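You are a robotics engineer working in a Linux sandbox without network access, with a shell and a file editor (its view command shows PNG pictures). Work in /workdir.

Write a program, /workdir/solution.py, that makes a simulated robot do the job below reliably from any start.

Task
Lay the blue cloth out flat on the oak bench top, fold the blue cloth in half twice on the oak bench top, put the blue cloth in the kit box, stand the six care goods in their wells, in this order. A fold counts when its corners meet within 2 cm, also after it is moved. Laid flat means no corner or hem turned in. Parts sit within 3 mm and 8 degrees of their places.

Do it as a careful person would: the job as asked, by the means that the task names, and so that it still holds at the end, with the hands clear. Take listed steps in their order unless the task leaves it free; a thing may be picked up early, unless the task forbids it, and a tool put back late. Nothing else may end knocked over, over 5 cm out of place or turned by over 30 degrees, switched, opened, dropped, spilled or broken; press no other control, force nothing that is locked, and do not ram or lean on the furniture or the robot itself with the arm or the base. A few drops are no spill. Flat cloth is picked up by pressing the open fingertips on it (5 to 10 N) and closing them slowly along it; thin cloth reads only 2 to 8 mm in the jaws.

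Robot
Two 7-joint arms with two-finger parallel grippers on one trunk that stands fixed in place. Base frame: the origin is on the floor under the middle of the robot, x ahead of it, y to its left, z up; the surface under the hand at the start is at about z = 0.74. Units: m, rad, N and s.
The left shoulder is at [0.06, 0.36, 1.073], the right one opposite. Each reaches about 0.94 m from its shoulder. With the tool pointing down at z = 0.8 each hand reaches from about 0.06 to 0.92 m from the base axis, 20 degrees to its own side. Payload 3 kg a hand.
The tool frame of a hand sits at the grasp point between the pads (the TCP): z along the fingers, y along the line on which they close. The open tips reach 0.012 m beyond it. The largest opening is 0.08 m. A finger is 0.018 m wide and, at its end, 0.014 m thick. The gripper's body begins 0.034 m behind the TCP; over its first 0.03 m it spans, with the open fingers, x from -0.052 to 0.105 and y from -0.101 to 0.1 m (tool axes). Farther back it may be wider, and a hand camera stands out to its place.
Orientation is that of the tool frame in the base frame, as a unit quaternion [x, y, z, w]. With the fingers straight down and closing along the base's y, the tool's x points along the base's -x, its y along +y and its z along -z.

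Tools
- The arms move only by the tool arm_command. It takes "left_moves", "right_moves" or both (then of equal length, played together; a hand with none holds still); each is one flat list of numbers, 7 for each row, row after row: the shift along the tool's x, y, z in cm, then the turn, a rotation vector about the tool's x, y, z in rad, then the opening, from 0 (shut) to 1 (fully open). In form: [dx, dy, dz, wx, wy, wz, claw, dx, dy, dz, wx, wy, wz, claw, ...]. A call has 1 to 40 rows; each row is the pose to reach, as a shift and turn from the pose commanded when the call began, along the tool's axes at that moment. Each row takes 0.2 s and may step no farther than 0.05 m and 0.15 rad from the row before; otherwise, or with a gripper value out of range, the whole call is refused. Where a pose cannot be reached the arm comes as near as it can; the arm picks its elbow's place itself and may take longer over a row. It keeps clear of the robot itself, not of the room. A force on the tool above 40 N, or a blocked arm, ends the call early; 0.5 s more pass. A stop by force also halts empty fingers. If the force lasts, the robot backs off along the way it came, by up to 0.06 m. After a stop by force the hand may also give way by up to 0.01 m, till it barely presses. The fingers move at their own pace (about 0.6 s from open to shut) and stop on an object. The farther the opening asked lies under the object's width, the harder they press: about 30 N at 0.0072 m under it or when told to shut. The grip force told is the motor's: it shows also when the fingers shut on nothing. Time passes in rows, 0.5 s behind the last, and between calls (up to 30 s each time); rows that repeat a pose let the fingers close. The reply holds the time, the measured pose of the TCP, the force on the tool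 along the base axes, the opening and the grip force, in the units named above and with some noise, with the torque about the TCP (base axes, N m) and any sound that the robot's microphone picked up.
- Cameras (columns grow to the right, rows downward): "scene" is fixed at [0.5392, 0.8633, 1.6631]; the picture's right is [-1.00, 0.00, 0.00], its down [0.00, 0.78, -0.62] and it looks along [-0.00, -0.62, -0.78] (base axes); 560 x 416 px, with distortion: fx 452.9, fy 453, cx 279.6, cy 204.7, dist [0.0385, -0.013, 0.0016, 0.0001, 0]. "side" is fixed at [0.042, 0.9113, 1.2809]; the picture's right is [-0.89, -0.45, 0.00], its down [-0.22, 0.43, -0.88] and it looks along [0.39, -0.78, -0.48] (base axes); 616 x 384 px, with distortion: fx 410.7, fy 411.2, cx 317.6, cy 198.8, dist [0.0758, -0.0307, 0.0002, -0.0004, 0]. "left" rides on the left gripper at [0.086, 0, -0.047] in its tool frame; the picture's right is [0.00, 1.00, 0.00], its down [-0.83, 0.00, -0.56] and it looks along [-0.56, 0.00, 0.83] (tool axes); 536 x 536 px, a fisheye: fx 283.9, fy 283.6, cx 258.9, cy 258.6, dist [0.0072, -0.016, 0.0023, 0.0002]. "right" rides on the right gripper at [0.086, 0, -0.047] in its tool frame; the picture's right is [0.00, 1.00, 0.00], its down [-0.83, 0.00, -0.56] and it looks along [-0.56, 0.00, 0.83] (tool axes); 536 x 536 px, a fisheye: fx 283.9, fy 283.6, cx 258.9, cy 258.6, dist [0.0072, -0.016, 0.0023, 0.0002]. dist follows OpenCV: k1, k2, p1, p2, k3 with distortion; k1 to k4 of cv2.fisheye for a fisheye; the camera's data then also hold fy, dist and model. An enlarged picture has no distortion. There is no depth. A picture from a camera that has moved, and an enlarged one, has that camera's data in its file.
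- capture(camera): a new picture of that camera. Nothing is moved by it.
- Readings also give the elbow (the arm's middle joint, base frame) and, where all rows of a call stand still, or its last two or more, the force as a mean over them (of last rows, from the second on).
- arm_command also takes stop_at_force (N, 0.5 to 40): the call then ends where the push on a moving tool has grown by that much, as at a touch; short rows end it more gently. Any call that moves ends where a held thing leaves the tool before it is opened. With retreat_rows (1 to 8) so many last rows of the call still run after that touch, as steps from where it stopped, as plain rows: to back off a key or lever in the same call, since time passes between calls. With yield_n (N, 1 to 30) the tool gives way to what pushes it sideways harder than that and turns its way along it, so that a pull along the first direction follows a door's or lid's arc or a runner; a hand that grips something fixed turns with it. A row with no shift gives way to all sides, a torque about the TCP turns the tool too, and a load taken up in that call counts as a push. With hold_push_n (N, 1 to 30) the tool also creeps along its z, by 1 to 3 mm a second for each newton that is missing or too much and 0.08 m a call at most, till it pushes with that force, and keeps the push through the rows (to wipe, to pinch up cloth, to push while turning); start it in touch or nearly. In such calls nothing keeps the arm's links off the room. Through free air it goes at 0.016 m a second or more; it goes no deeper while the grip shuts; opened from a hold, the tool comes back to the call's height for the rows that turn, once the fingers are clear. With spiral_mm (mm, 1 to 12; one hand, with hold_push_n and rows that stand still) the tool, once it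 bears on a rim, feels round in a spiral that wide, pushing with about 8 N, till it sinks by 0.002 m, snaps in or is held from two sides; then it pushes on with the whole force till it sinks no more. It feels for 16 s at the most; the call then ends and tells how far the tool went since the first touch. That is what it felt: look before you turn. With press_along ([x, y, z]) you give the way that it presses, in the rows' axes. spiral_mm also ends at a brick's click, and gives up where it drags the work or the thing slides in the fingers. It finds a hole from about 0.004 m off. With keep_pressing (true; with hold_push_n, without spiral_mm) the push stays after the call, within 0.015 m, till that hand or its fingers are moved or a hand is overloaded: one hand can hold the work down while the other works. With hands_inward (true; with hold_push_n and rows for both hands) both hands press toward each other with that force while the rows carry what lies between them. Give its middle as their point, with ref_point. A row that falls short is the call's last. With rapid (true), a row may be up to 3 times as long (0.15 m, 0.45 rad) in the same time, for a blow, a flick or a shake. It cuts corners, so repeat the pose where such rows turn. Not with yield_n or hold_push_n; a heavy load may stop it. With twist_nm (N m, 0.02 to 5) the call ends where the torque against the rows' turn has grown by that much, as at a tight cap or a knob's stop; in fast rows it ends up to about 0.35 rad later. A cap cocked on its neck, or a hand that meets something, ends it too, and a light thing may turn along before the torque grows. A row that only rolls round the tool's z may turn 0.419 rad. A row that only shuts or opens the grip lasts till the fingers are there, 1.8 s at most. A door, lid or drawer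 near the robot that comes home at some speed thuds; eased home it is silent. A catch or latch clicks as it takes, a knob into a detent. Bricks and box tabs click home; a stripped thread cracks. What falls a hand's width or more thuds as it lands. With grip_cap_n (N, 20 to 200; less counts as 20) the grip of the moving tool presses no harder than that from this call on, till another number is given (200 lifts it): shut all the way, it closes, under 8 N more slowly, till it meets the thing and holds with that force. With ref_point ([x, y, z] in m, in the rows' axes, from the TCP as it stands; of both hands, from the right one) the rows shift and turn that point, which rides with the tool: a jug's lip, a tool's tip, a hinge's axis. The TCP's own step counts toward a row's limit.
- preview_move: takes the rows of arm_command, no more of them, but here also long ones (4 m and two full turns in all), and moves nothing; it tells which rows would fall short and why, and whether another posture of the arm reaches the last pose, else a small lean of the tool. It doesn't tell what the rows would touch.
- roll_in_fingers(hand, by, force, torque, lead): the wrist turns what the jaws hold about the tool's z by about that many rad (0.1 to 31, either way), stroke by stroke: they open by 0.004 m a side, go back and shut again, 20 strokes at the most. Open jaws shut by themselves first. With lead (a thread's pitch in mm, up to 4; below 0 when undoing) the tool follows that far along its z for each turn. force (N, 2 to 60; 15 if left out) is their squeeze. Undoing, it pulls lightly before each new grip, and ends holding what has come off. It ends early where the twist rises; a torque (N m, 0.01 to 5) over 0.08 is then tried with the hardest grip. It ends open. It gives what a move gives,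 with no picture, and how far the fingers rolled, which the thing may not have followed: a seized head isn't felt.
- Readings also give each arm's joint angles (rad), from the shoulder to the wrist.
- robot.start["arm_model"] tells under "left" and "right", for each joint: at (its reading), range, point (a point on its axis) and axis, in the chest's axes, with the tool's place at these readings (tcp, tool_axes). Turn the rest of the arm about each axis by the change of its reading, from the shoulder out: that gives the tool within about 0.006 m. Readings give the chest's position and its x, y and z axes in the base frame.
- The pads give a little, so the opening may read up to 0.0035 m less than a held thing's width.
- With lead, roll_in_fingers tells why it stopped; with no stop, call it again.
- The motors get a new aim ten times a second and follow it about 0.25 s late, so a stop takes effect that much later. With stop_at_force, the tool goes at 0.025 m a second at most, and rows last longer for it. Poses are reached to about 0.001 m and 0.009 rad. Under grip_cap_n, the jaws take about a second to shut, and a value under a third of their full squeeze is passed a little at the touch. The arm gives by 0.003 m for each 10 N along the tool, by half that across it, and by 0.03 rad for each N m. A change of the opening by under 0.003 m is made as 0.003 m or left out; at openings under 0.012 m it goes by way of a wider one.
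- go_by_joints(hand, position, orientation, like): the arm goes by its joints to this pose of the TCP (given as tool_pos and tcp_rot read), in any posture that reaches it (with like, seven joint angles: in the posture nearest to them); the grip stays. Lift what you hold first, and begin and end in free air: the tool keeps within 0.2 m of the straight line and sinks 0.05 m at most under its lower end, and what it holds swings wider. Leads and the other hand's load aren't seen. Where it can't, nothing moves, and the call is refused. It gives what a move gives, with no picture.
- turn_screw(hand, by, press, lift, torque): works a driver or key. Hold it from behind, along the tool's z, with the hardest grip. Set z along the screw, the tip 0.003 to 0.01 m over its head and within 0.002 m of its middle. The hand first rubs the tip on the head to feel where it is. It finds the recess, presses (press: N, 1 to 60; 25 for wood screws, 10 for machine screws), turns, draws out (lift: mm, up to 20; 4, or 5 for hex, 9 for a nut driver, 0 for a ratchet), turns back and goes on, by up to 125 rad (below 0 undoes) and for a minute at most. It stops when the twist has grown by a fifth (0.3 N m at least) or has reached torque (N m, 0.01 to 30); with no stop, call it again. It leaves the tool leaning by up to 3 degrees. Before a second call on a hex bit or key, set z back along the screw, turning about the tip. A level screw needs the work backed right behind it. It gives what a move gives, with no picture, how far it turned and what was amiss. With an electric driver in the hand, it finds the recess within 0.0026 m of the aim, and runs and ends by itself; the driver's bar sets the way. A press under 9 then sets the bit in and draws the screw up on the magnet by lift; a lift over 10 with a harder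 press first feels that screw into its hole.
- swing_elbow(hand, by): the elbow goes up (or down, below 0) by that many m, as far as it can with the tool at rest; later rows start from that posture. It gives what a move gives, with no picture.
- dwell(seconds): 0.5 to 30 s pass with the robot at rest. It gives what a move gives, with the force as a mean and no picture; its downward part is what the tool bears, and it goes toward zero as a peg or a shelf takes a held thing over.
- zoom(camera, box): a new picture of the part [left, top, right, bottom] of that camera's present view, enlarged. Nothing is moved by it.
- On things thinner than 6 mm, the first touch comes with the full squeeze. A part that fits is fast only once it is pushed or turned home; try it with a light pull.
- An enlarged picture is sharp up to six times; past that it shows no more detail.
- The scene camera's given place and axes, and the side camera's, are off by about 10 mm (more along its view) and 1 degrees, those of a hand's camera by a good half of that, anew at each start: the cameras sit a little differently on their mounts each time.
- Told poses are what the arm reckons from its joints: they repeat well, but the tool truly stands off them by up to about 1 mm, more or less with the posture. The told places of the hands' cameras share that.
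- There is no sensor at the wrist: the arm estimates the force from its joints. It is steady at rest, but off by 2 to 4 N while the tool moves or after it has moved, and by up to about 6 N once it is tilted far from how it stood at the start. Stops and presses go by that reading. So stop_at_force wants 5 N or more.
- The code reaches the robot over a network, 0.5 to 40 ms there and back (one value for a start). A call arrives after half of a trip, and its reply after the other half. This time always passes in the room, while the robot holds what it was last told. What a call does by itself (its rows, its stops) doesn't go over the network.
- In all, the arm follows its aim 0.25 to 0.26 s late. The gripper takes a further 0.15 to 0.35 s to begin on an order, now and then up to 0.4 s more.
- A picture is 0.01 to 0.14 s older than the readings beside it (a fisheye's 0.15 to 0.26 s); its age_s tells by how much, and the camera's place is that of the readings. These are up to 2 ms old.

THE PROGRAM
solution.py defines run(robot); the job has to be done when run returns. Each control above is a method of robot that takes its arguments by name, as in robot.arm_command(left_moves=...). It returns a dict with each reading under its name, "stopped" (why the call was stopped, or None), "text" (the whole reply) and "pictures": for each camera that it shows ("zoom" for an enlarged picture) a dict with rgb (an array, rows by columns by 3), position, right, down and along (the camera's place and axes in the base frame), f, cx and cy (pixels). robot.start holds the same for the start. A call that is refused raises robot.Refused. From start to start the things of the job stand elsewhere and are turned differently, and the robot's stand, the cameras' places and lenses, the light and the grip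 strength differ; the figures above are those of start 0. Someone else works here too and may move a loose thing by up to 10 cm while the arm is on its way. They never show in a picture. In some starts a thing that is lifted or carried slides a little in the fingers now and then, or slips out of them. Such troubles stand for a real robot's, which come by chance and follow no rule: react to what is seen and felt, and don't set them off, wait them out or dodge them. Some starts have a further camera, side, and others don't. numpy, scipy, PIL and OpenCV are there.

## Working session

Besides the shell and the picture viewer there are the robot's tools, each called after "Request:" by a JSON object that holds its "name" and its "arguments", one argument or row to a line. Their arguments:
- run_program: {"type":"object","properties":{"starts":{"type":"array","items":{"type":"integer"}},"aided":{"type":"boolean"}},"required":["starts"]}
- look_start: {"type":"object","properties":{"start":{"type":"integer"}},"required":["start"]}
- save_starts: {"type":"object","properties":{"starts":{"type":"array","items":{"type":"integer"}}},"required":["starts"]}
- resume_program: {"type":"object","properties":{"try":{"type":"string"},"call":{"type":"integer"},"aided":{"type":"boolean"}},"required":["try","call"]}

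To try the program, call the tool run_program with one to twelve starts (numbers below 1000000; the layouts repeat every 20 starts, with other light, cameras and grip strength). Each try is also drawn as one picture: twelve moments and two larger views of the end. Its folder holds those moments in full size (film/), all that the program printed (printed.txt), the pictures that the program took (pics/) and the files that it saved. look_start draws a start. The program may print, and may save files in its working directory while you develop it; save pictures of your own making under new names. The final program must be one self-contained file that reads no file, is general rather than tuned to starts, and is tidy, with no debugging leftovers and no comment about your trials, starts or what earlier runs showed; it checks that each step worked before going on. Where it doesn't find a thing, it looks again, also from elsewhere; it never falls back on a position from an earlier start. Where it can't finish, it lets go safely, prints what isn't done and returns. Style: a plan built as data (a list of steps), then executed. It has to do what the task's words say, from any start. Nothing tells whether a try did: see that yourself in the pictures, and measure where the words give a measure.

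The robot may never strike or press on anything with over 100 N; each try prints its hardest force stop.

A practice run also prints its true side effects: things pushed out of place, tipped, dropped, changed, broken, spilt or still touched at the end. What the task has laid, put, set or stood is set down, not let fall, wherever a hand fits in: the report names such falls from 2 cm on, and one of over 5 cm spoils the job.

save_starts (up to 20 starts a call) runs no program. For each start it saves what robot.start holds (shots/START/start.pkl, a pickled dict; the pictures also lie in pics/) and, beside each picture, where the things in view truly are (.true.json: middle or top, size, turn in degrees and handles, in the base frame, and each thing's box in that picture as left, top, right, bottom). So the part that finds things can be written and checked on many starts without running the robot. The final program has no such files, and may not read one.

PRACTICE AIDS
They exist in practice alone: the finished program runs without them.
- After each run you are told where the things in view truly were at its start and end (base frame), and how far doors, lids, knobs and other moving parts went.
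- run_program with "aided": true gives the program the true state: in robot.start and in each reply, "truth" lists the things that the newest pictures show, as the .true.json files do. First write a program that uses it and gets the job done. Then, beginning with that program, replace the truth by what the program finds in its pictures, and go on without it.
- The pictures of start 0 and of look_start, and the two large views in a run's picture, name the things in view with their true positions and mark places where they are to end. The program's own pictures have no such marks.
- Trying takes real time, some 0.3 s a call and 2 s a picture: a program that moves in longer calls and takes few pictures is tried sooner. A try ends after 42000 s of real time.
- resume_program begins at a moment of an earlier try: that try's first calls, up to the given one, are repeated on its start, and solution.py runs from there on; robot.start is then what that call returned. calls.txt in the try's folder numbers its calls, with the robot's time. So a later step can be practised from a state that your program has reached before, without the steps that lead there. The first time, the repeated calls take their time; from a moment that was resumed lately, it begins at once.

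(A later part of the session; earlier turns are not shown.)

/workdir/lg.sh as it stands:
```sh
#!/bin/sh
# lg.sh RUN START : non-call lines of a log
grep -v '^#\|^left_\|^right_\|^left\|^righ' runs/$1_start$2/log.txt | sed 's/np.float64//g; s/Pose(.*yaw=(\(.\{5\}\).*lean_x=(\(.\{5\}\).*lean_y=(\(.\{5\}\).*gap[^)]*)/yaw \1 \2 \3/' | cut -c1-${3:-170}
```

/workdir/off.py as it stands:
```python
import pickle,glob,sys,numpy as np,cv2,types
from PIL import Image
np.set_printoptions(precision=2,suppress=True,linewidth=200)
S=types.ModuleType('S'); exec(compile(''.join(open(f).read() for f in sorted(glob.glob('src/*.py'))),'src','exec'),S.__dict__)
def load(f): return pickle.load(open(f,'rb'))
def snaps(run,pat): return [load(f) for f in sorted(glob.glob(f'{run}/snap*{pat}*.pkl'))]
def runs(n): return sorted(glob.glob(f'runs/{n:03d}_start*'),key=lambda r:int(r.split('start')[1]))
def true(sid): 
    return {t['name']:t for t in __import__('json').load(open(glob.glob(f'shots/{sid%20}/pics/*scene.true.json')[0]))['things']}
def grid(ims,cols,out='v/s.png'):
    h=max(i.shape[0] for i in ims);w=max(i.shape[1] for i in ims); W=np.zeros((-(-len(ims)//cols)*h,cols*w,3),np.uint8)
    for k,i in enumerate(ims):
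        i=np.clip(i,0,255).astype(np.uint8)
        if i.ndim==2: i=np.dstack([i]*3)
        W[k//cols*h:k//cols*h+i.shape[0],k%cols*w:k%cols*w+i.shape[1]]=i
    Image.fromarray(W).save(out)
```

View /workdir/v/a.png

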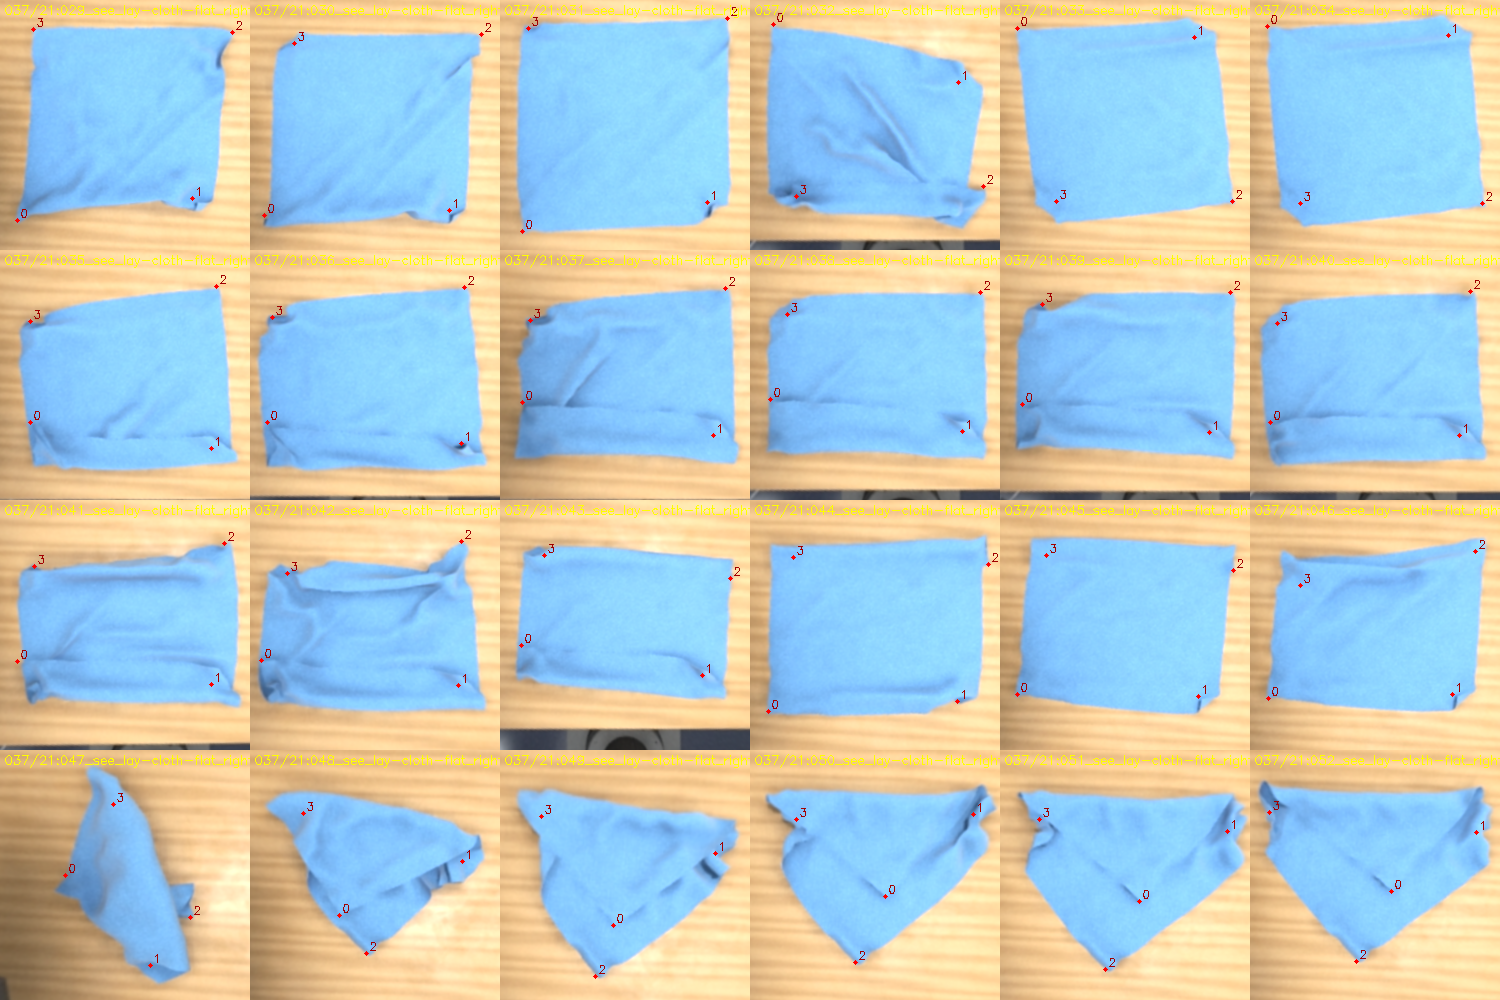

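View /workdir/v/b.png

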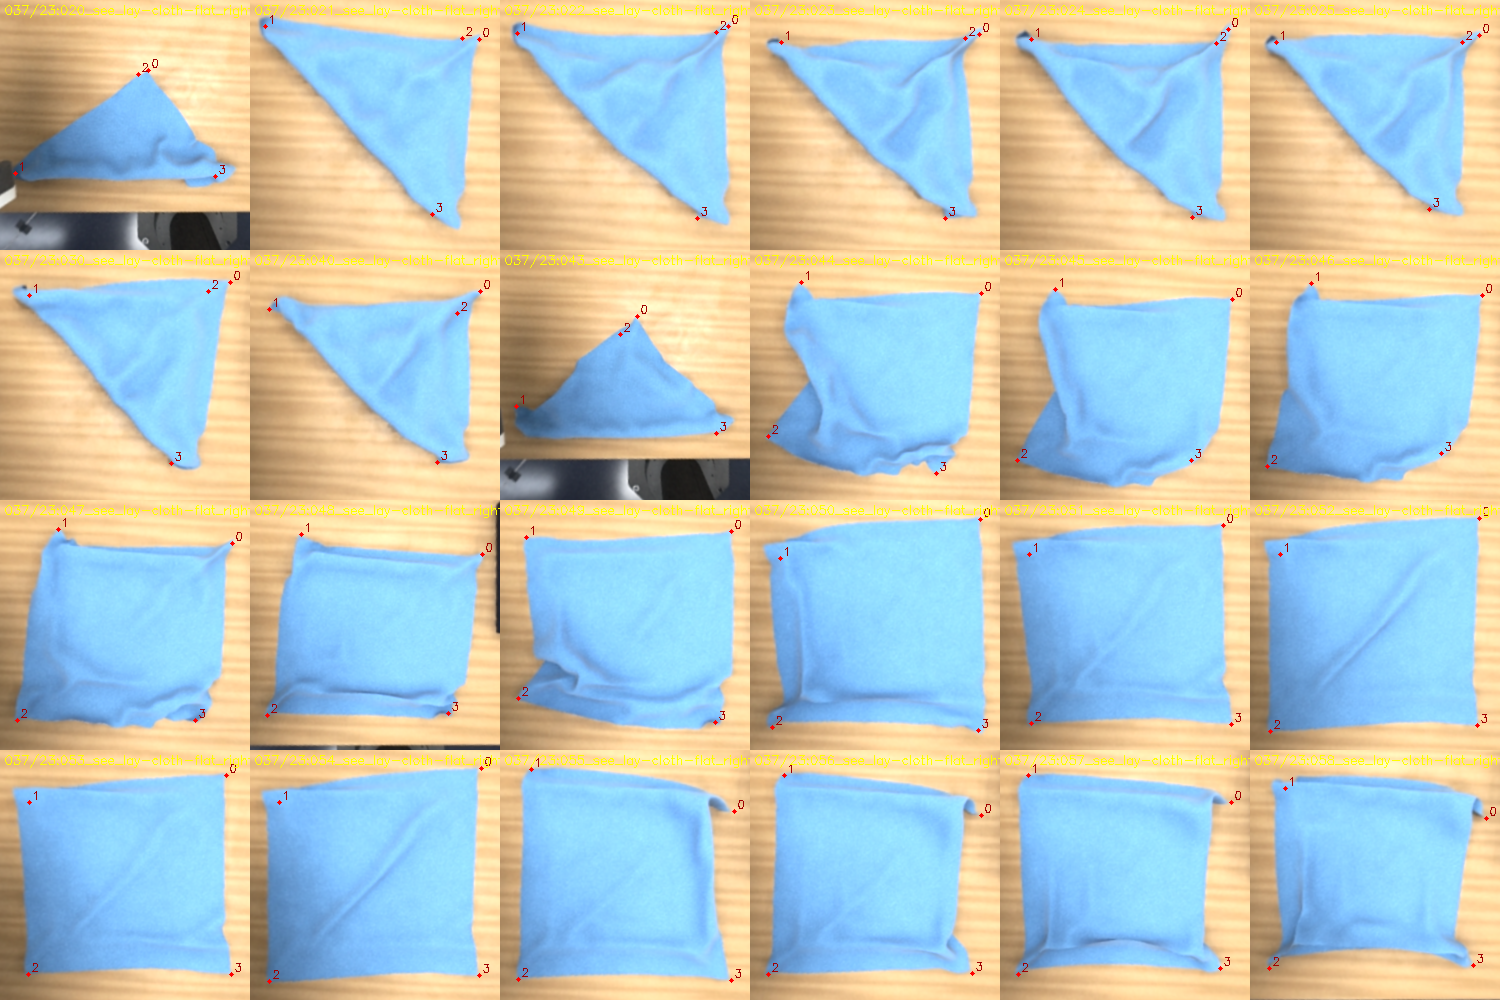

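```bash
cd /workdir; for r in $(ls runs | grep -E '^0(1[2-9]|2[0-9]|3[0-6])_'); do echo "== $r"; grep -E '^(VARIANT|SHAPE (f|box|two|one|2nd)|hang|FOLD|TROUBLE)' runs/$r/log.txt | cut -c1-190 | head -12; done 2>/dev/null | head -230
```

```text
== 012_start2
FOLD [array([ 0.5353,  0.2018,  0.758 , -1.4014,  0.    , -0.    ,  0.044 ]), array([ 0.5764, -0.0388,  0.758 ,  1.7402, -0.    ,  0.    ,  0.044 ])] -1.7401952743530273
SHAPE f1 area 0.521 frame [152 297] miss 14 | open 0.52 top 0.754 [287  15 283  29 298 272] [[150, -11], [-137, 4], [-148, -7], [135, 14]]
FOLD [array([ 0.5267,  0.1185,  0.758 , -1.5503,  0.0062, -0.2999,  0.06  ]), array([ 0.5288,  0.0125,  0.758 ,  1.5913, -0.0062,  0.2999,  0.06  ])] -0.020543142161097094
SHAPE f2 area 0.29 frame [169 169] miss 35 | open 0.29 top 0.781 [27 58 41 53 34 80] [[4, 12], [9, 39], [-20, -11], [7, -41]]
== 013_start2
FOLD [array([ 0.5404,  0.2014,  0.758 , -1.4094,  0.    , -0.    ,  0.044 ]), array([ 0.5786, -0.0335,  0.758 ,  1.7322, -0.    ,  0.    ,  0.044 ])] -1.7321503254652217
SHAPE f1 area 0.51 frame [146 290] miss 5 | open 0.51 top 0.754 [288   8 283   7 284 287] [[143, 6], [-145, 2], [-141, -6], [142, -2]]
FOLD [array([ 0.5262,  0.1182,  0.758 , -1.5708,  0.    , -0.3   ,  0.06  ]), array([ 0.5262,  0.0122,  0.758 ,  1.5708, -0.    ,  0.3   ,  0.06  ])] -4.371139006309477e-08
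SHAPE f2 area 0.263 frame [148 150] miss 7 | open 0.26 top 0.771 [58  5 34 44 53 38] [[36, 11], [-22, 6], [-17, 5], [5, -21]]
== 014_start2
VARIANT gap=.044,force=18
FOLD [array([ 0.541 ,  0.2014,  0.758 , -1.4125,  0.    , -0.    ,  0.044 ]), array([ 0.5784, -0.0326,  0.758 ,  1.7291, -0.    ,  0.    ,  0.044 ])] 0.36529146001466817
hang [[14, -139, -143], [2, 143, -140], [-13, 135, -140], [-3, -142, -141]]
SHAPE f1 area 0.502 frame [144 293] miss 9 | open 0.51 top 0.754 [288   8 281   4 282 288] [[-73, 122], [71, -128], [72, -120], [-69, 124]]
FOLD [array([ 0.563 ,  0.0953,  0.758 , -2.6201, -0.2601, -0.1494,  0.044 ]), array([0.4711, 0.0425, 0.758 , 0.5215, 0.2601, 0.1494, 0.044 ])] 0.002132604200375088
hang [[-8, -2, -164], [65, -57, -164], [5, 76, -128], [-14, 61, -144]]
SHAPE f2 area 0.347 frame [200 208] miss 60 | open 0.35 top 0.777 [ 99 156  28 145 171 143] [[-89, 20], [-47, -70], [82, 18], [55, 30]]
SHAPE box | open 0.33 top 0.787 [ 41 156  18 139 156 142] [[-60, 46], [-76, 8], [74, -34], [63, -20]]
== 015_start2
VARIANT gap=.072,force=18
SHAPE f1 area 0.499 frame [144 292] miss 8 | open 0.51 top 0.754 [288   8 281   4 282 288] [[-73, 122], [71, -128], [72, -120], [-69, 124]]
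FOLD [array([ 0.56  ,  0.0968,  0.758 , -2.6073, -0.2582, -0.1528,  0.072 ]), array([0.4687, 0.0428, 0.758 , 0.5343, 0.2582, 0.1528, 0.072 ])] -0.010730868500099078
hang [[-4, 70, -130], [-8, 52, -140], [8, 65, -127], [-18, 75, -123]]
SHAPE f2 area 0.264 frame [148 154] miss 11 | open 0.27 top 0.756 [19 24  8  3  8 22] [[3, 2], [-16, 3], [7, -6], [6, 2]]
SHAPE box | open 0.27 top 0.764 [18 19 22 25  6 38] [[3, 4], [-13, 13], [0, -2], [8, -17]]
== 016_start2
VARIANT one=1,gap=.072,force=18
SHAPE f1 area 0.501 frame [144 292] miss 9 | open 0.51 top 0.754 [288   8 281   4 282 288] [[-73, 122], [71, -128], [72, -120], [-69, 124]]
FOLD1 [0.5155 0.0692 0.758  0.5419 0.     0.     0.072 ] -0.5419041988899265
hang [[-17, 56, -135], [-5, 43, -140], [18, 54, -129], [-28, 53, -135]]
SHAPE f2 area 0.26 frame [148 149] miss 8 | open 0.26 top 0.755 [16 19 13  1 13 16] [[5, 2], [-11, 6], [0, -10], [5, 3]]
SHAPE box | open 0.26 top 0.763 [14 15 12  5 14 17] [[5, 4], [-9, 5], [-2, -9], [7, -1]]
== 017_start2
VARIANT one=1,gap=.072,force=8
SHAPE f1 area 0.499 frame [144 291] miss 8 | open 0.51 top 0.754 [288   8 281   4 282 288] [[-73, 122], [71, -128], [72, -120], [-69, 124]]
FOLD1 [0.5148 0.0702 0.758  0.534  0.     0.     0.072 ] -0.5339619680338104
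hang [[2, 33, -145], [-5, 20, -152], [7, 51, -132], [-31, 48, -134]]
SHAPE f2 area 0.266 frame [149 160] miss 15 | open 0.27 top 0.76 [21 41 14  7 21 29] [[1, 4], [-19, 12], [12, -15], [7, -1]]
SHAPE box | open 0.26 top 0.767 [19 29  4 12 11 29] [[2, 4], [-16, 11], [9, -6], [6, -9]]
== 018_start2
VARIANT one=1,gap=.072,force=30
SHAPE f1 area 0.499 frame [144 291] miss 8 | open 0.51 top 0.754 [288   8 281   4 282 288] [[-73, 122], [71, -128], [72, -120], [-69, 124]]
FOLD1 [0.5148 0.0702 0.758  0.534  0.     0.     0.072 ] -0.5339619680338104
== 019_start2
VARIANT one=1,gap=.072,force=18,off=.025,d=dict(force=14)
SHAPE f1 area 0.501 frame [144 292] miss 9 | open 0.51 top 0.754 [288   8 281   4 282 288] [[-73, 122], [71, -128], [72, -120], [-69, 124]]
FOLD1 [0.5369 0.0821 0.758  0.5419 0.     0.     0.072 ] -0.5419041988899265
hang [[0, 65, -111], [12, 53, -119], [37, 52, -101], [-16, 54, -122]]
SHAPE f2 area 0.255 frame [146 149] miss 9 | open 0.25 top 0.769 [12 43 51 10 52  7] [[16, 2], [4, 6], [-31, -19], [10, 11]]
SHAPE box | open 0.24 top 0.771 [10 30 36  6 36  7] [[12, 1], [3, 4], [-23, -9], [10, 4]]
== 020_start2
VARIANT one=1,gap=.08,force=18,off=.012,d=dict(deep=.02,gap=.034)
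SHAPE f1 area 0.501 frame [144 292] miss 9 | open 0.51 top 0.754 [288   8 281   4 282 288] [[-73, 122], [71, -128], [72, -120], [-69, 124]]
FOLD1 [0.5258 0.0754 0.758  0.5419 0.     0.     0.08  ] -0.5419041988899265
hang [[-4, 53, -131], [-1, 51, -131], [11, 58, -109], [-11, 57, -130]]
SHAPE f2 area 0.262 frame [146 150] miss 5 | open 0.26 top 0.759 [10 31 26  3 26 13] [[1, 6], [-9, 8], [6, -20], [4, 6]]
SHAPE box | open 0.25 top 0.763 [ 8 20 13  2 14 10] [[0, 3], [-8, 6], [4, -11], [2, 2]]
== 021_start2
VARIANT one=1,gap=.072,force=28,f=dict(stroke=.008)
SHAPE f1 area 0.501 frame [144 292] miss 9 | open 0.51 top 0.754 [288   8 281   4 282 288] [[-73, 122], [71, -128], [72, -120], [-69, 124]]
FOLD1 [0.5155 0.0692 0.758  0.5419 0.     0.     0.072 ] -0.5419041988899265
hang [[0, 65, -129], [-7, 35, -149], [12, 53, -132], [-21, 60, -132]]
SHAPE f2 area 0.27 frame [154 159] miss 19 | open 0.27 top 0.761 [35 32  9  4  8 30] [[10, -4], [-20, 14], [3, -9], [7, -1]]
SHAPE box | open 0.26 top 0.769 [35 32  6  2  7 35] [[9, 1], [-21, 1], [3, -2], [9, -1]]
== 022_start2
VARIANT one=1,gap=.058,force=28
SHAPE f1 area 0.499 frame [144 291] miss 8 | open 0.51 top 0.754 [288   8 281   4 282 288] [[-73, 122], [71, -128], [72, -120], [-69, 124]]
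FOLD1 [0.5148 0.0702 0.758  0.534  0.     0.     0.058 ] -0.5339619680338104
hang [[6, 47, -144], [9, 51, -146], [44, 45, -124], [8, 65, -128]]
SHAPE f2 area 0.262 frame [146 155] miss 13 | open 0.26 top 0.763 [ 5 36 20 13 34 17] [[-4, 11], [-10, 11], [10, -21], [4, -1]]
SHAPE box | open 0.26 top 0.772 [ 6 35  6 28 32 32] [[-6, 7], [-12, 7], [9, -10], [9, -4]]
== 023_start2
VARIANT one=1,gap=.072,force=28,f=dict(roll=.7)
SHAPE f1 area 0.499 frame [144 291] miss 8 | open 0.51 top 0.754 [288   8 281   4 282 288] [[-73, 122], [71, -128], [72, -120], [-69, 124]]
FOLD1 [0.5148 0.0702 0.758  0.534  0.     0.     0.072 ] -0.5339619680338104
hang [[-26, 58, -130], [-11, 46, -138], [24, 52, -128], [-38, 56, -129]]
SHAPE f2 area 0.252 frame [145 154] miss 13 | open 0.25 top 0.77 [20 15 23  2 24 20] [[10, 2], [-9, 6], [-11, -9], [10, 0]]
SHAPE box | open 0.27 top 0.764 [17 19 11 13 16 25] [[5, 5], [-12, 5], [-2, -5], [9, -6]]
== 024_start2
== 025_start2
VARIANT off=.045,gaps=(.014,.007,0.)
== 026_start2
VARIANT off=.045,gaps=(.014,.005)
== 027_start2
VARIANT off=0,gaps=(.03,.02,.012,0.)
== 028_start2
VARIANT off=0,g0=.08,gaps=(.028,),up=.016
== 029_start2
VARIANT f=dict()
SHAPE f1 area 0.499 frame [144 291] miss 8 | open 0.51 top 0.754 [288   8 281   4 282 288] [[-73, 122], [71, -128], [72, -120], [-69, 124]]
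FOLD1 [0.5148 0.0702 0.758  0.534  0.     0.     0.08  ] -0.5339619680338104
hang 0.0029 [[9, 69, -140], [10, 70, -139], [27, 68, -130], [1, 78, -135]]
SHAPE f2 area 0.256 frame [146 148] miss 6 | open 0.25 top 0.759 [ 3 16 15  2 16  5] [[-1, 4], [-4, 3], [5, -11], [1, 4]]
SHAPE box | open 0.26 top 0.76 [3 9 8 1 8 3] [[0, 2], [-3, 2], [2, -6], [0, 2]]
== 030_start2
VARIANT f=dict(up=.012)
SHAPE f1 area 0.499 frame [144 291] miss 8 | open 0.51 top 0.754 [288   8 281   4 282 288] [[-73, 122], [71, -128], [72, -120], [-69, 124]]
FOLD1 [0.5148 0.0702 0.758  0.534  0.     0.     0.08  ] -0.5339619680338104
hang 0.0029 [[3, 71, -136], [4, 72, -134], [25, 69, -126], [-5, 80, -131]]
SHAPE f2 area 0.26 frame [147 148] miss 5 | open 0.25 top 0.761 [ 4 17 19  2 17  6] [[0, 4], [-4, 2], [5, -13], [1, 6]]
SHAPE box | open 0.26 top 0.759 [4 9 8 1 7 4] [[0, 2], [-4, 2], [3, -5], [0, 3]]
== 031_start2
VARIANT f=dict(gap=.07,narrow=.024,up=.013)
SHAPE f1 area 0.501 frame [144 292] miss 9 | open 0.51 top 0.754 [288   8 281   4 282 288] [[-73, 122], [71, -128], [72, -120], [-69, 124]]
FOLD1 [0.5155 0.0692 0.758  0.5419 0.     0.     0.07  ] -0.5419041988899265
hang 0.0025 [[7, 54, -141], [6, 53, -142], [42, 46, -127], [0, 70, -132]]
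SHAPE f2 area 0.257 frame [148 149] miss 9 | open 0.25 top 0.763 [13 32 23  3 25 17] [[1, 7], [-13, 7], [8, -18], [4, 5]]
SHAPE box | open 0.27 top 0.764 [14 27 10  7 17 19] [[1, 5], [-13, 8], [7, -11], [4, -1]]
== 032_start13
VARIANT base='011_start13',ops=[('iron',.05,.06,4),('iron',.045,.06,8)]
== 033_start0
VARIANT base='011_start0',ops=[('drag',.02,.025,3),('iron',.07,.06,4)]
== 034_start13
VARIANT base='011_start13',ops=[('stamp',.05,.016,6)]
== 035_start0
VARIANT base='011_start0',ops=[('lay',dict(shake=.14))]
== 036_start0
VARIANT base='011_start0',ops=[('lay',dict(flip=1)),('stamp',.06,.016,6)]
```

```bash
cd /workdir; for s in 20 22 24 25 27 33 36 37; do echo "== $s"; grep -E '^(SHAPE (f|box)|hang|hold|STEP (fold|put))' runs/037_start$s/log.txt | tail -12 | cut -c1-190; ls runs/037_start$s/snap*{fold,put}* | xargs -n1 basename | cut -c5-7 | tr '\n' ' '; echo; done
```

```text
== 20
hold {'left': 0.0019, 'right': 0.0019}
hold {'left': 0.0019, 'right': 0.0019}
hang [[-7, -143, -138], [17, -136, -135], [0, 143, -142], [-12, 140, -141]]
SHAPE f1 area 0.494 frame [144 288] miss 3 | open 0.49 top 0.755 [  5 284   5 284 287 281] [[1, 144], [-3, 140], [-1, -144], [4, -140]]
STEP fold the cloth in half again call 128
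hold {'left': 0.0028}
hold {'left': 0.0028}
hang [[-26, 67, -132], [-4, 63, -132], [1, 61, -145], [15, 64, -139]]
SHAPE f2 area 0.248 frame [144 145] miss 6 | open 0.25 top 0.763 [ 6  4 13 15  6 10] [[0, 4], [-1, 0], [-1, 4], [4, -9]]
STEP put the cloth in the kit box call 141
hold {'right': 0.003}
SHAPE box area 0.25 frame [146 147] miss 10 | open 0.24 top 0.767 [10 12  9  9  5  4] [[-1, 1], [2, -5], [-2, 6], [1, -1]]
031 032 033 034 035 036 037 
== 22
hold {'left': 0.0021, 'right': 0.0018}
hold {'left': 0.0021, 'right': 0.0018}
hang [[-3, -141, -139], [15, 138, -129], [-32, 146, -123], [-6, -136, -139]]
SHAPE f1 area 0.479 frame [143 292] miss 12 | open 0.48 top 0.765 [287   4 286   3 289 284] [[2, 145], [-4, -142], [0, -144], [1, 142]]
STEP fold the cloth in half again call 116
hold {'left': 0.0024}
hold {'left': 0.0024}
hang [[-22, 64, -144], [-19, 62, -143], [-6, 70, -136], [-31, 60, -136]]
SHAPE f2 area 0.264 frame [148 150] miss 8 | open 0.27 top 0.759 [ 1 11 14  4 11  3] [[0, 2], [-1, 2], [6, -7], [-4, 2]]
STEP put the cloth in the kit box call 129
hold {'right': 0.0028}
SHAPE box area 0.268 frame [149 151] miss 6 | open 0.26 top 0.761 [ 2 12 15  4 12  4] [[0, 3], [-2, 2], [6, -7], [-4, 4]]
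037 038 039 040 041 042 043 
== 24
hold {'left': 0.0019, 'right': 0.0019}
hold {'left': 0.0019, 'right': 0.0019}
hang [[-5, 142, -141], [1, 140, -138], [0, -142, -142], [-11, -138, -139]]
SHAPE f1 area 0.505 frame [145 289] miss 5 | open 0.49 top 0.755 [  7 287   5 284 287 284] [[4, -143], [-2, -143], [-2, 144], [2, 141]]
STEP fold the cloth in half again call 191
hold {'left': 0.0024}
hold {'left': 0.0024}
hang [[15, 67, -117], [4, 61, -120], [-15, 65, -143], [-15, 74, -132]]
SHAPE f2 area 0.277 frame [150 159] miss 11 | open 0.27 top 0.762 [13 27  3 32 35 25] [[3, -19], [-7, -10], [2, 16], [4, 13]]
STEP put the cloth in the kit box call 208
hold {'right': 0.0019}
SHAPE box area 0.288 frame [153 166] miss 20 | open 0.28 top 0.77 [12 27 13 19 32 17] [[0, -15], [-9, -7], [3, 17], [5, 4]]
036 037 038 039 040 041 042 
== 25
hold {'left': 0.002, 'right': 0.002}
hold {'left': 0.002, 'right': 0.002}
hang [[-4, -141, -137], [7, 141, -135], [7, 142, -134], [-14, -141, -138]]
SHAPE f1 area 0.478 frame [144 286] miss 11 | open 0.48 top 0.762 [285   4 285   3 283 287] [[-2, 142], [-1, -144], [1, -142], [1, 144]]
STEP fold the cloth in half again call 96
hold {'left': 0.0027}
hold {'left': 0.0027}
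hang [[-10, 67, -138], [-1, 64, -144], [6, 71, -131], [-16, 71, -134]]
SHAPE f2 area 0.26 frame [146 152] miss 10 | open 0.26 top 0.762 [ 6 25 19  2 18  6] [[-2, 2], [-7, 6], [9, -13], [-1, 4]]
STEP put the cloth in the kit box call 109
hold {'right': 0.0031}
SHAPE box area 0.268 frame [147 159] miss 14 | open 0.27 top 0.762 [ 9 25 18  3 17  8] [[-3, 0], [-9, 6], [13, -7], [-2, 3]]
024 025 026 027 028 029 030 
== 27
hold {'left': 0.002, 'right': 0.002}
hold {'left': 0.002, 'right': 0.002}
hang [[4, -144, -139], [20, 134, -132], [-2, 144, -142], [-10, -139, -136]]
SHAPE f1 area 0.505 frame [145 292] miss 6 | open 0.52 top 0.754 [286   8 287   8 292 281] [[-2, 146], [-3, -140], [2, -146], [2, 141]]
STEP fold the cloth in half again call 197
hold {'left': 0.0026}
hold {'left': 0.0026}
hang [[-20, 64, -143], [-17, 63, -134], [15, 77, -129], [-37, 54, -133]]
SHAPE f2 area 0.267 frame [149 158] miss 16 | open 0.27 top 0.76 [ 5 26 32  5 30  6] [[-4, 8], [-4, 3], [16, -14], [-8, 5]]
STEP put the cloth in the kit box call 214
hold {'right': 0.0019}
SHAPE box area 0.272 frame [151 161] miss 17 | open 0.26 top 0.775 [ 3 24 19 14 26 12] [[-5, 8], [-6, 5], [12, -8], [-2, -6]]
056 057 058 059 060 061 062 
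== 33
hold {'left': 0.0018, 'right': 0.0021}
hold {'left': 0.0018, 'right': 0.0021}
hang [[11, -151, -123], [-7, 131, -136], [-19, 145, -129], [-7, -135, -150]]
SHAPE f1 area 0.52 frame [156 304] miss 20 | open 0.52 top 0.758 [287  16 285  40 302 270] [[-13, 152], [-4, -135], [-6, -150], [23, 134]]
STEP fold the cloth in half again call 201
hold {'left': 0.0021}
hold {'left': 0.0021}
hang [[-14, 42, -153], [4, 51, -147], [30, 57, -137], [-28, 63, -134]]
SHAPE f2 area 0.282 frame [158 158] miss 17 | open 0.28 top 0.772 [ 6 35 14 28 41 22] [[-16, 11], [-12, 6], [18, -13], [9, -3]]
STEP put the cloth in the kit box call 218
hold {'right': 0.0021}
SHAPE box area 0.299 frame [163 166] miss 22 | open 0.29 top 0.772 [ 5 40  9 36 44 31] [[-18, 11], [-14, 9], [20, -12], [12, -9]]
035 036 037 038 039 040 041 
== 36
hold {'left': 0.0021, 'right': 0.0023}
hold {'left': 0.0021, 'right': 0.0023}
hang [[3, -142, -138], [10, 140, -137], [-17, 140, -135], [-13, -143, -137]]
SHAPE f1 area 0.474 frame [144 291] miss 13 | open 0.47 top 0.763 [283   4 285   5 283 285] [[1, 141], [-1, -142], [0, -142], [1, 143]]
STEP fold the cloth in half again call 72
hold {'left': 0.0028}
hold {'left': 0.0028}
hang [[-4, 61, -141], [-4, 60, -142], [23, 63, -134], [-19, 61, -138]]
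SHAPE f2 area 0.256 frame [149 152] miss 19 | open 0.26 top 0.77 [ 6 23 19  6 17  7] [[-2, 2], [-8, 5], [10, -10], [-2, 5]]
STEP put the cloth in the kit box call 89
hold {'right': 0.0023}
SHAPE box area 0.26 frame [147 159] miss 16 | open 0.26 top 0.77 [ 6 21 18  5 15  5] [[-1, 0], [-6, 4], [11, -9], [-2, 4]]
018 019 020 021 022 023 024 
== 37
hold {'left': 0.0022, 'right': 0.0022}
hold {'left': 0.0022, 'right': 0.0022}
hang [[1, -140, -134], [20, 135, -133], [-19, 143, -133], [-12, -140, -136]]
SHAPE f1 area 0.483 frame [145 288] miss 12 | open 0.48 top 0.76 [282   4 284   7 280 286] [[0, 139], [-1, -143], [2, -140], [0, 144]]
STEP fold the cloth in half again call 118
hold {'left': 0.0024}
hold {'left': 0.0024}
hang [[2, 62, -132], [-16, 39, -158], [40, 45, -136], [-7, 64, -131]]
SHAPE f2 area 0.271 frame [156 164] miss 23 | open 0.27 top 0.773 [38 55 18  6 16 38] [[4, -5], [-25, 21], [16, -16], [6, -2]]
STEP put the cloth in the kit box call 135
hold {'right': 0.0019}
SHAPE box area 0.287 frame [158 173] miss 27 | open 0.28 top 0.771 [41 53 12  5 11 42] [[6, -4], [-27, 18], [15, -11], [8, -5]]
027 028 029 030 031 032 033 
```

```bash
cd /workdir; python3 t14.py 8 190 037/20:32,33,34,37 037/22:38,39,40,43 037/24:37,38,39,42 037/25:25,26,27,30 037/27:57,58,59,62 037/33:36,37,38,41 037/36:19,20,21,24 037/37:28,29,30,33
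```

```text
(no output)
```

View /workdir/v/s.png

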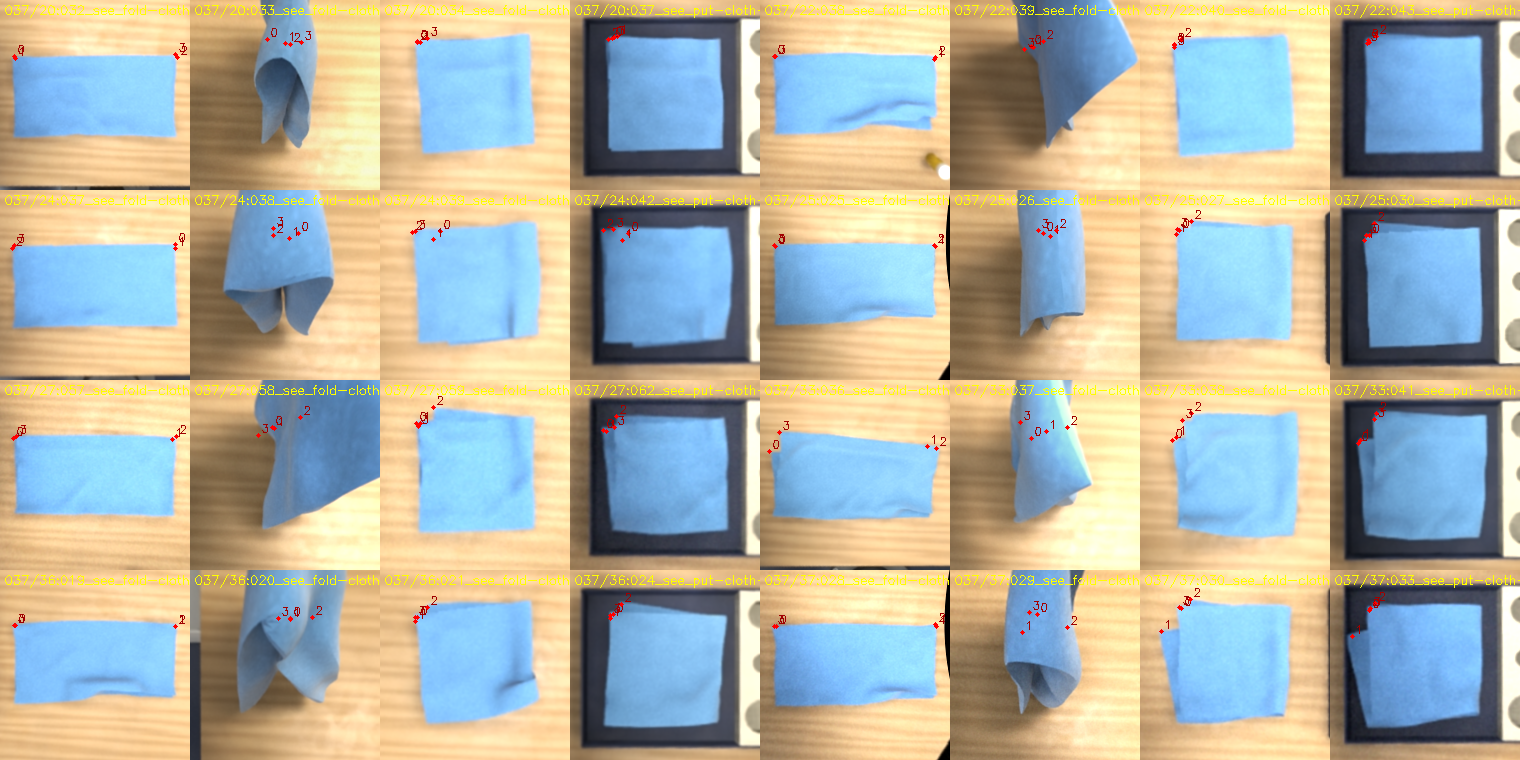

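```bash
cd /workdir; for s in 20 21 22 23 24 25 27 28 32 33 36 37; do echo -n "$s: "; grep -o 'real=[0-9]* clk=[0-9.]*' runs/037_start$s/log.txt | tail -1 | tr '\n' ' '; stat -c '%y' runs/037_start$s/log.txt | cut -c12-19 | tr '\n' ' ';  grep -E '^STEP (fold the cloth in half call|lay|stand the pink)' runs/037_start$s/log.txt | awk '{print $NF}' | tr '\n' ' '; for k in $(grep -E '^STEP (fold the cloth in half call|lay|stand the pink)' runs/037_start$s/log.txt | awk '{print $NF}'); do grep -E "^#$((k+1)) " runs/037_start$s/log.txt | grep -o 'real=[0-9]*' | tr '\n' ' '; done; echo; done; nproc; for r in 029 030 031 032 033 034 035 036; do grep -o 'real=[0-9]* clk=[0-9.]*' runs/${r}_start*/log.txt | tail -1| tr '\n' ' '; stat -c '%y' runs/${r}_start*/log.txt | cut -c12-19; done
```

```text
20: real=2341 clk=474.0 05:57:34 55 114 154 real=239 real=1217 real=1784 
21: real=12624 clk=1980.5 08:48:18 57 397 731 774 real=274 real=6107 real=11496 real=11965 
22: real=3210 clk=716.0 06:11:24 65 103 142 real=333 real=870 real=1536 
23: real=11811 clk=1910.1 08:34:46 37 373 699 749 real=196 real=6227 real=10740 real=11264 
24: real=3670 clk=665.3 06:19:42 55 179 225 real=257 real=2281 real=2765 
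25: real=2527 clk=457.7 06:00:43 37 83 128 real=185 real=907 real=1595 
27: real=3201 clk=707.1 06:11:51 112 185 231 real=472 real=1651 real=2150 
28: real=140 clk=41.4 05:20:14 
32: real=1730 clk=363.0 05:46:44 55 96 103 130 real=257 real=763 real=785 real=1132 
33: real=4348 clk=785.5 06:31:03 37 184 235 247 259 real=172 real=2439 real=2906 real=2940 real=2971 
36: real=2895 clk=628.2 06:06:50 19 59 106 121 128 135 142 149 real=115 real=717 real=1437 real=1499 real=1522 real=1542 real=1563 real=1588 
37: real=3143 clk=746.5 06:10:15 39 105 152 real=200 real=1198 real=1820 
2
real=233 clk=185.7 03:53:58
real=233 clk=184.4 03:58:35
real=238 clk=185.0 04:03:21
real=975 clk=178.6 04:22:33
real=1110 clk=211.8 04:41:58
real=57 clk=169.5 04:53:49
real=268 clk=221.1 04:59:04
real=226 clk=223.1 05:03:59
```

```bash
cd /workdir; ./lg.sh 037 32 200 | head -30; grep -n 'fell short' -B4 runs/037_start32/log.txt | head -40 | cut -c1-330; echo; tail -8 runs/037_start28/log.txt | cut -c1-400; grep edges runs/037_start28/log.txt
```

```text
STEP look over the bench call 0
edges [ 0.4388  1.1398 -0.5908  0.6111] bay [ 0.7013 -0.1697] work [0.6263 0.1188]
STEP get the pink polish jar out of the cloth's way call 19
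STEP get the green silk reel out of the cloth's way call 19
aim green silk reel aslant [-1.    2.25] hue [-8.25 -2.5 ] true [0.1059 2.3554] [0.5745 0.     0.    ] free 0.028028995807462855 score 0.6715977787971497
STEP get the purple pearl vial out of the cloth's way call 37
STEP get the yellow wax stick out of the cloth's way call 37
STEP get the red dusting brush out of the cloth's way call 37
STEP get the teal wash bottle out of the cloth's way call 37
aim teal wash bottle aslant [-0.5  -0.25] hue [1.25 2.25] true [3.9862 3.3475] [0.7537 0.     0.    ] free 0.07400000000000007 score 0.6227163672447205
STEP lay the cloth out flat call 55
SHAPE 0 area 0.317 frame [188 202] miss 66 | open 0.32 top 0.799 [ 80  68 188 166 131 133] [[-70, 34], [-9, -18], [-14, -85], [92, 70]]
TOW False []
hold {'left': 0.0028}
SHAPE 1 area 0.317 frame [162 234] miss 57 | open 0.32 top 0.785 [ 72 118 204 111 186 114] [[-26, 68], [-21, -1], [-35, -118], [82, 49]]
LAY False [array([ 0.6736,  0.1788,  0.758 , -2.0378]), array([0.6011, 0.0167, 0.758 , 1.365 ])]
hold {'left': 0.0018, 'right': 0.0018}
stretched 0.246
SHAPE 2 area 0.722 frame [275 277] miss 82 | open 0.72 top 0.77 [218 195 266 271 367 290] [[-165, 94], [-66, -100], [127, -129], [103, 136]]
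LAY False [array([ 0.7577,  0.2379,  0.758 , -2.1304]), array([0.5244, 0.1982, 0.758 , 2.1149])]
hold {'left': 0.0021, 'right': 0.0018}
TEXT right hand out of reach, approached as far as the arm can: row 15 (row 15: the arm is stretched; short by 0.023 m and 0.122 rad)
TROUBLE the left hand fell short
TEXT right hand out of reach, approached as far as the arm can: row 2 (row 2: the arm is stretched; short by 0.008 m and 0.017 rad)
FAILED the right hand fell short
STEP lay the cloth out flat call 96
TEXT right hand out of reach, approached as far as the arm can: row 2 (row 2: the arm is stretched; short by 0.008 m and 0.017 rad)
FAILED the right hand fell short
STEP fold the cloth in half call 103
FAILED the hands cannot both reach the cloth
102-#82  n=1  real=652 clk=134.5 L=[0.74, 0.2339, 0.7798, -2.1344, -0.0818, -0.1296] F=[0.7, -2.0, -0.2] o=0.0021 g=44.1 R=[0.5434, 0.2026, 0.7799, 2.1166, -0.1583, 0.2548] F=[2.5, 2.7, 1.1] o=0.0018 g=44.6
103-hold {'left': 0.0021, 'right': 0.0018}
104-#83  n=18  real=690 clk=138.2 L=[0.8128, 0.2542, 1.0336, -0.9192, 0.1357, -0.123] F=[0.2, -0.8, -2.1] o=0.0021 g=43.8 R=[0.755, 0.0684, 1.0314, 3.2662, 0.0392, 0.175] F=[1.3, 2.0, 0.1] o=0.0018 g=43.7
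105-TEXT right hand out of reach, approached as far as the arm can: row 15 (row 15: the arm is stretched; short by 0.023 m and 0.122 rad)
106:TROUBLE the left hand fell short
--
113-#90  n=17  real=746 clk=149.2 L=[0.5465, 0.5597, 0.9796, -1.5708, 0.0, -0.0057] F=[-0.6, -0.8, -0.7] o=0.0801 g=0.1 R=[0.6254, 0.196, 1.04, 1.5737, 0.3586, -0.0962] F=[-1.2, 0.6, 0.6] o=0.0798 g=0.1
114-#91 snap27 right see_lay-cloth-flat ([[0.737, 0.037, 0.741], [0.77, 0.029, 0.744], [0.818, 0.275, 0.743], [0.8, 0.277, 0.742]], 0.31, 0.79)
115-#92  n=8  real=751 clk=150.9 L=[0.5466, 0.559, 0.98, -1.5708, -0.0014, -0.0042] F=[-0.7, 0.0, -0.5] o=0.0801 g=0.0 R=[0.6505, 0.1991, 1.0391, 1.5722, 0.31, -0.1448] F=[-2.2, -1.0, 1.0] o=0.0798 g=0.1
116-TEXT right hand out of reach, approached as far as the arm can: row 2 (row 2: the arm is stretched; short by 0.008 m and 0.017 rad)
117:FAILED the right hand fell short
--
123-#97  n=6  real=763 clk=156.5 L=[0.5466, 0.5589, 0.9798, -1.5708, 0.0, 0.0028] F=[-0.2, 0.4, 0.1] o=0.0801 g=0.1 R=[0.6269, 0.196, 1.0399, 1.5665, 0.3537, -0.1045] F=[-2.2, -0.1, 0.6] o=0.0798 g=0.1
124-#98 snap28 right see_lay-cloth-flat ([[0.737, 0.037, 0.741], [0.77, 0.029, 0.744], [0.818, 0.275, 0.743], [0.8, 0.277, 0.742]], 0.31, 0.79)
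125-#99  n=8  real=769 clk=157.9 L=[0.5464, 0.5592, 0.9801, -1.5708, 0.0, 0.0028] F=[-0.8, 0.2, -0.3] o=0.0801 g=0.1 R=[0.6499, 0.1995, 1.0409, 1.5694, 0.3112, -0.1438] F=[-1.0, 0.8, 2.8] o=0.0798 g=0.1
126-TEXT right hand out of reach, approached as far as the arm can: row 2 (row 2: the arm is stretched; short by 0.008 m and 0.017 rad)
127:FAILED the right hand fell short

#20  n=10  real=107 clk=30.6 L=[0.4195, 0.4002, 1.0494, 0.004, -0.002, -0.004] F=[0.4, 1.5, -0.3] o=0.0799 g=0.1 R=[0.4419, -0.2773, 0.9102, 0.7904, -0.0015, 0.0037] F=[-0.6, 0.5, 0.1] o=0.0799 g=0.0
#21 snap13 right  ([[0.351, 0.44, 0.751], [0.434, 0.422, 0.741], [0.473, 0.364, 0.755], [0.446, 0.542, 0.741]], 0.29, 0.79)
edges [ 0.1818  0.892  -0.5376  0.6674] bay [ 0.4525 -0.1176] work [0.5275 0.1709]
#22  n=9  real=116 clk=33.6 R=[0.4622, -0.2131, 1.0331, -0.0, -0.3968, -0.002] F=[2.1, -0.3, 0.9] o=0.0799 g=0.1
#23 snap14 right top ([[0.351, 0.44, 0.751], [0.434, 0.422, 0.741], [0.473, 0.364, 0.755], [0.446, 0.542, 0.741]], 0.29, 0.79)
#24  n=7  real=123 clk=35.6 R=[0.4434, -0.0127, 1.0343, -0.0041, -0.3987, 0.0008] F=[0.5, -2.0, 1.5] o=0.0799 g=0.1
#25 snap15 right top ([[0.351, 0.44, 0.751], [0.434, 0.422, 0.741], [0.473, 0.364, 0.755], [0.446, 0.542, 0.741]], 0.29, 0.79)
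#26  n=27  real=140 clk=41.4 R=[0.4235, -0.2884, 1.0324, 2.8997, 0.3305, 0.0044] F=[-0.4, 0.4, -0.6] o=0.0799 g=0.0 STOP stopped in row 27 (right hand): the arm was blocked; the commanded pose is now the measured one
edges [ 0.1818  0.892  -0.5376  0.6674] bay [ 0.4525 -0.1176] work [0.5275 0.1709]
```

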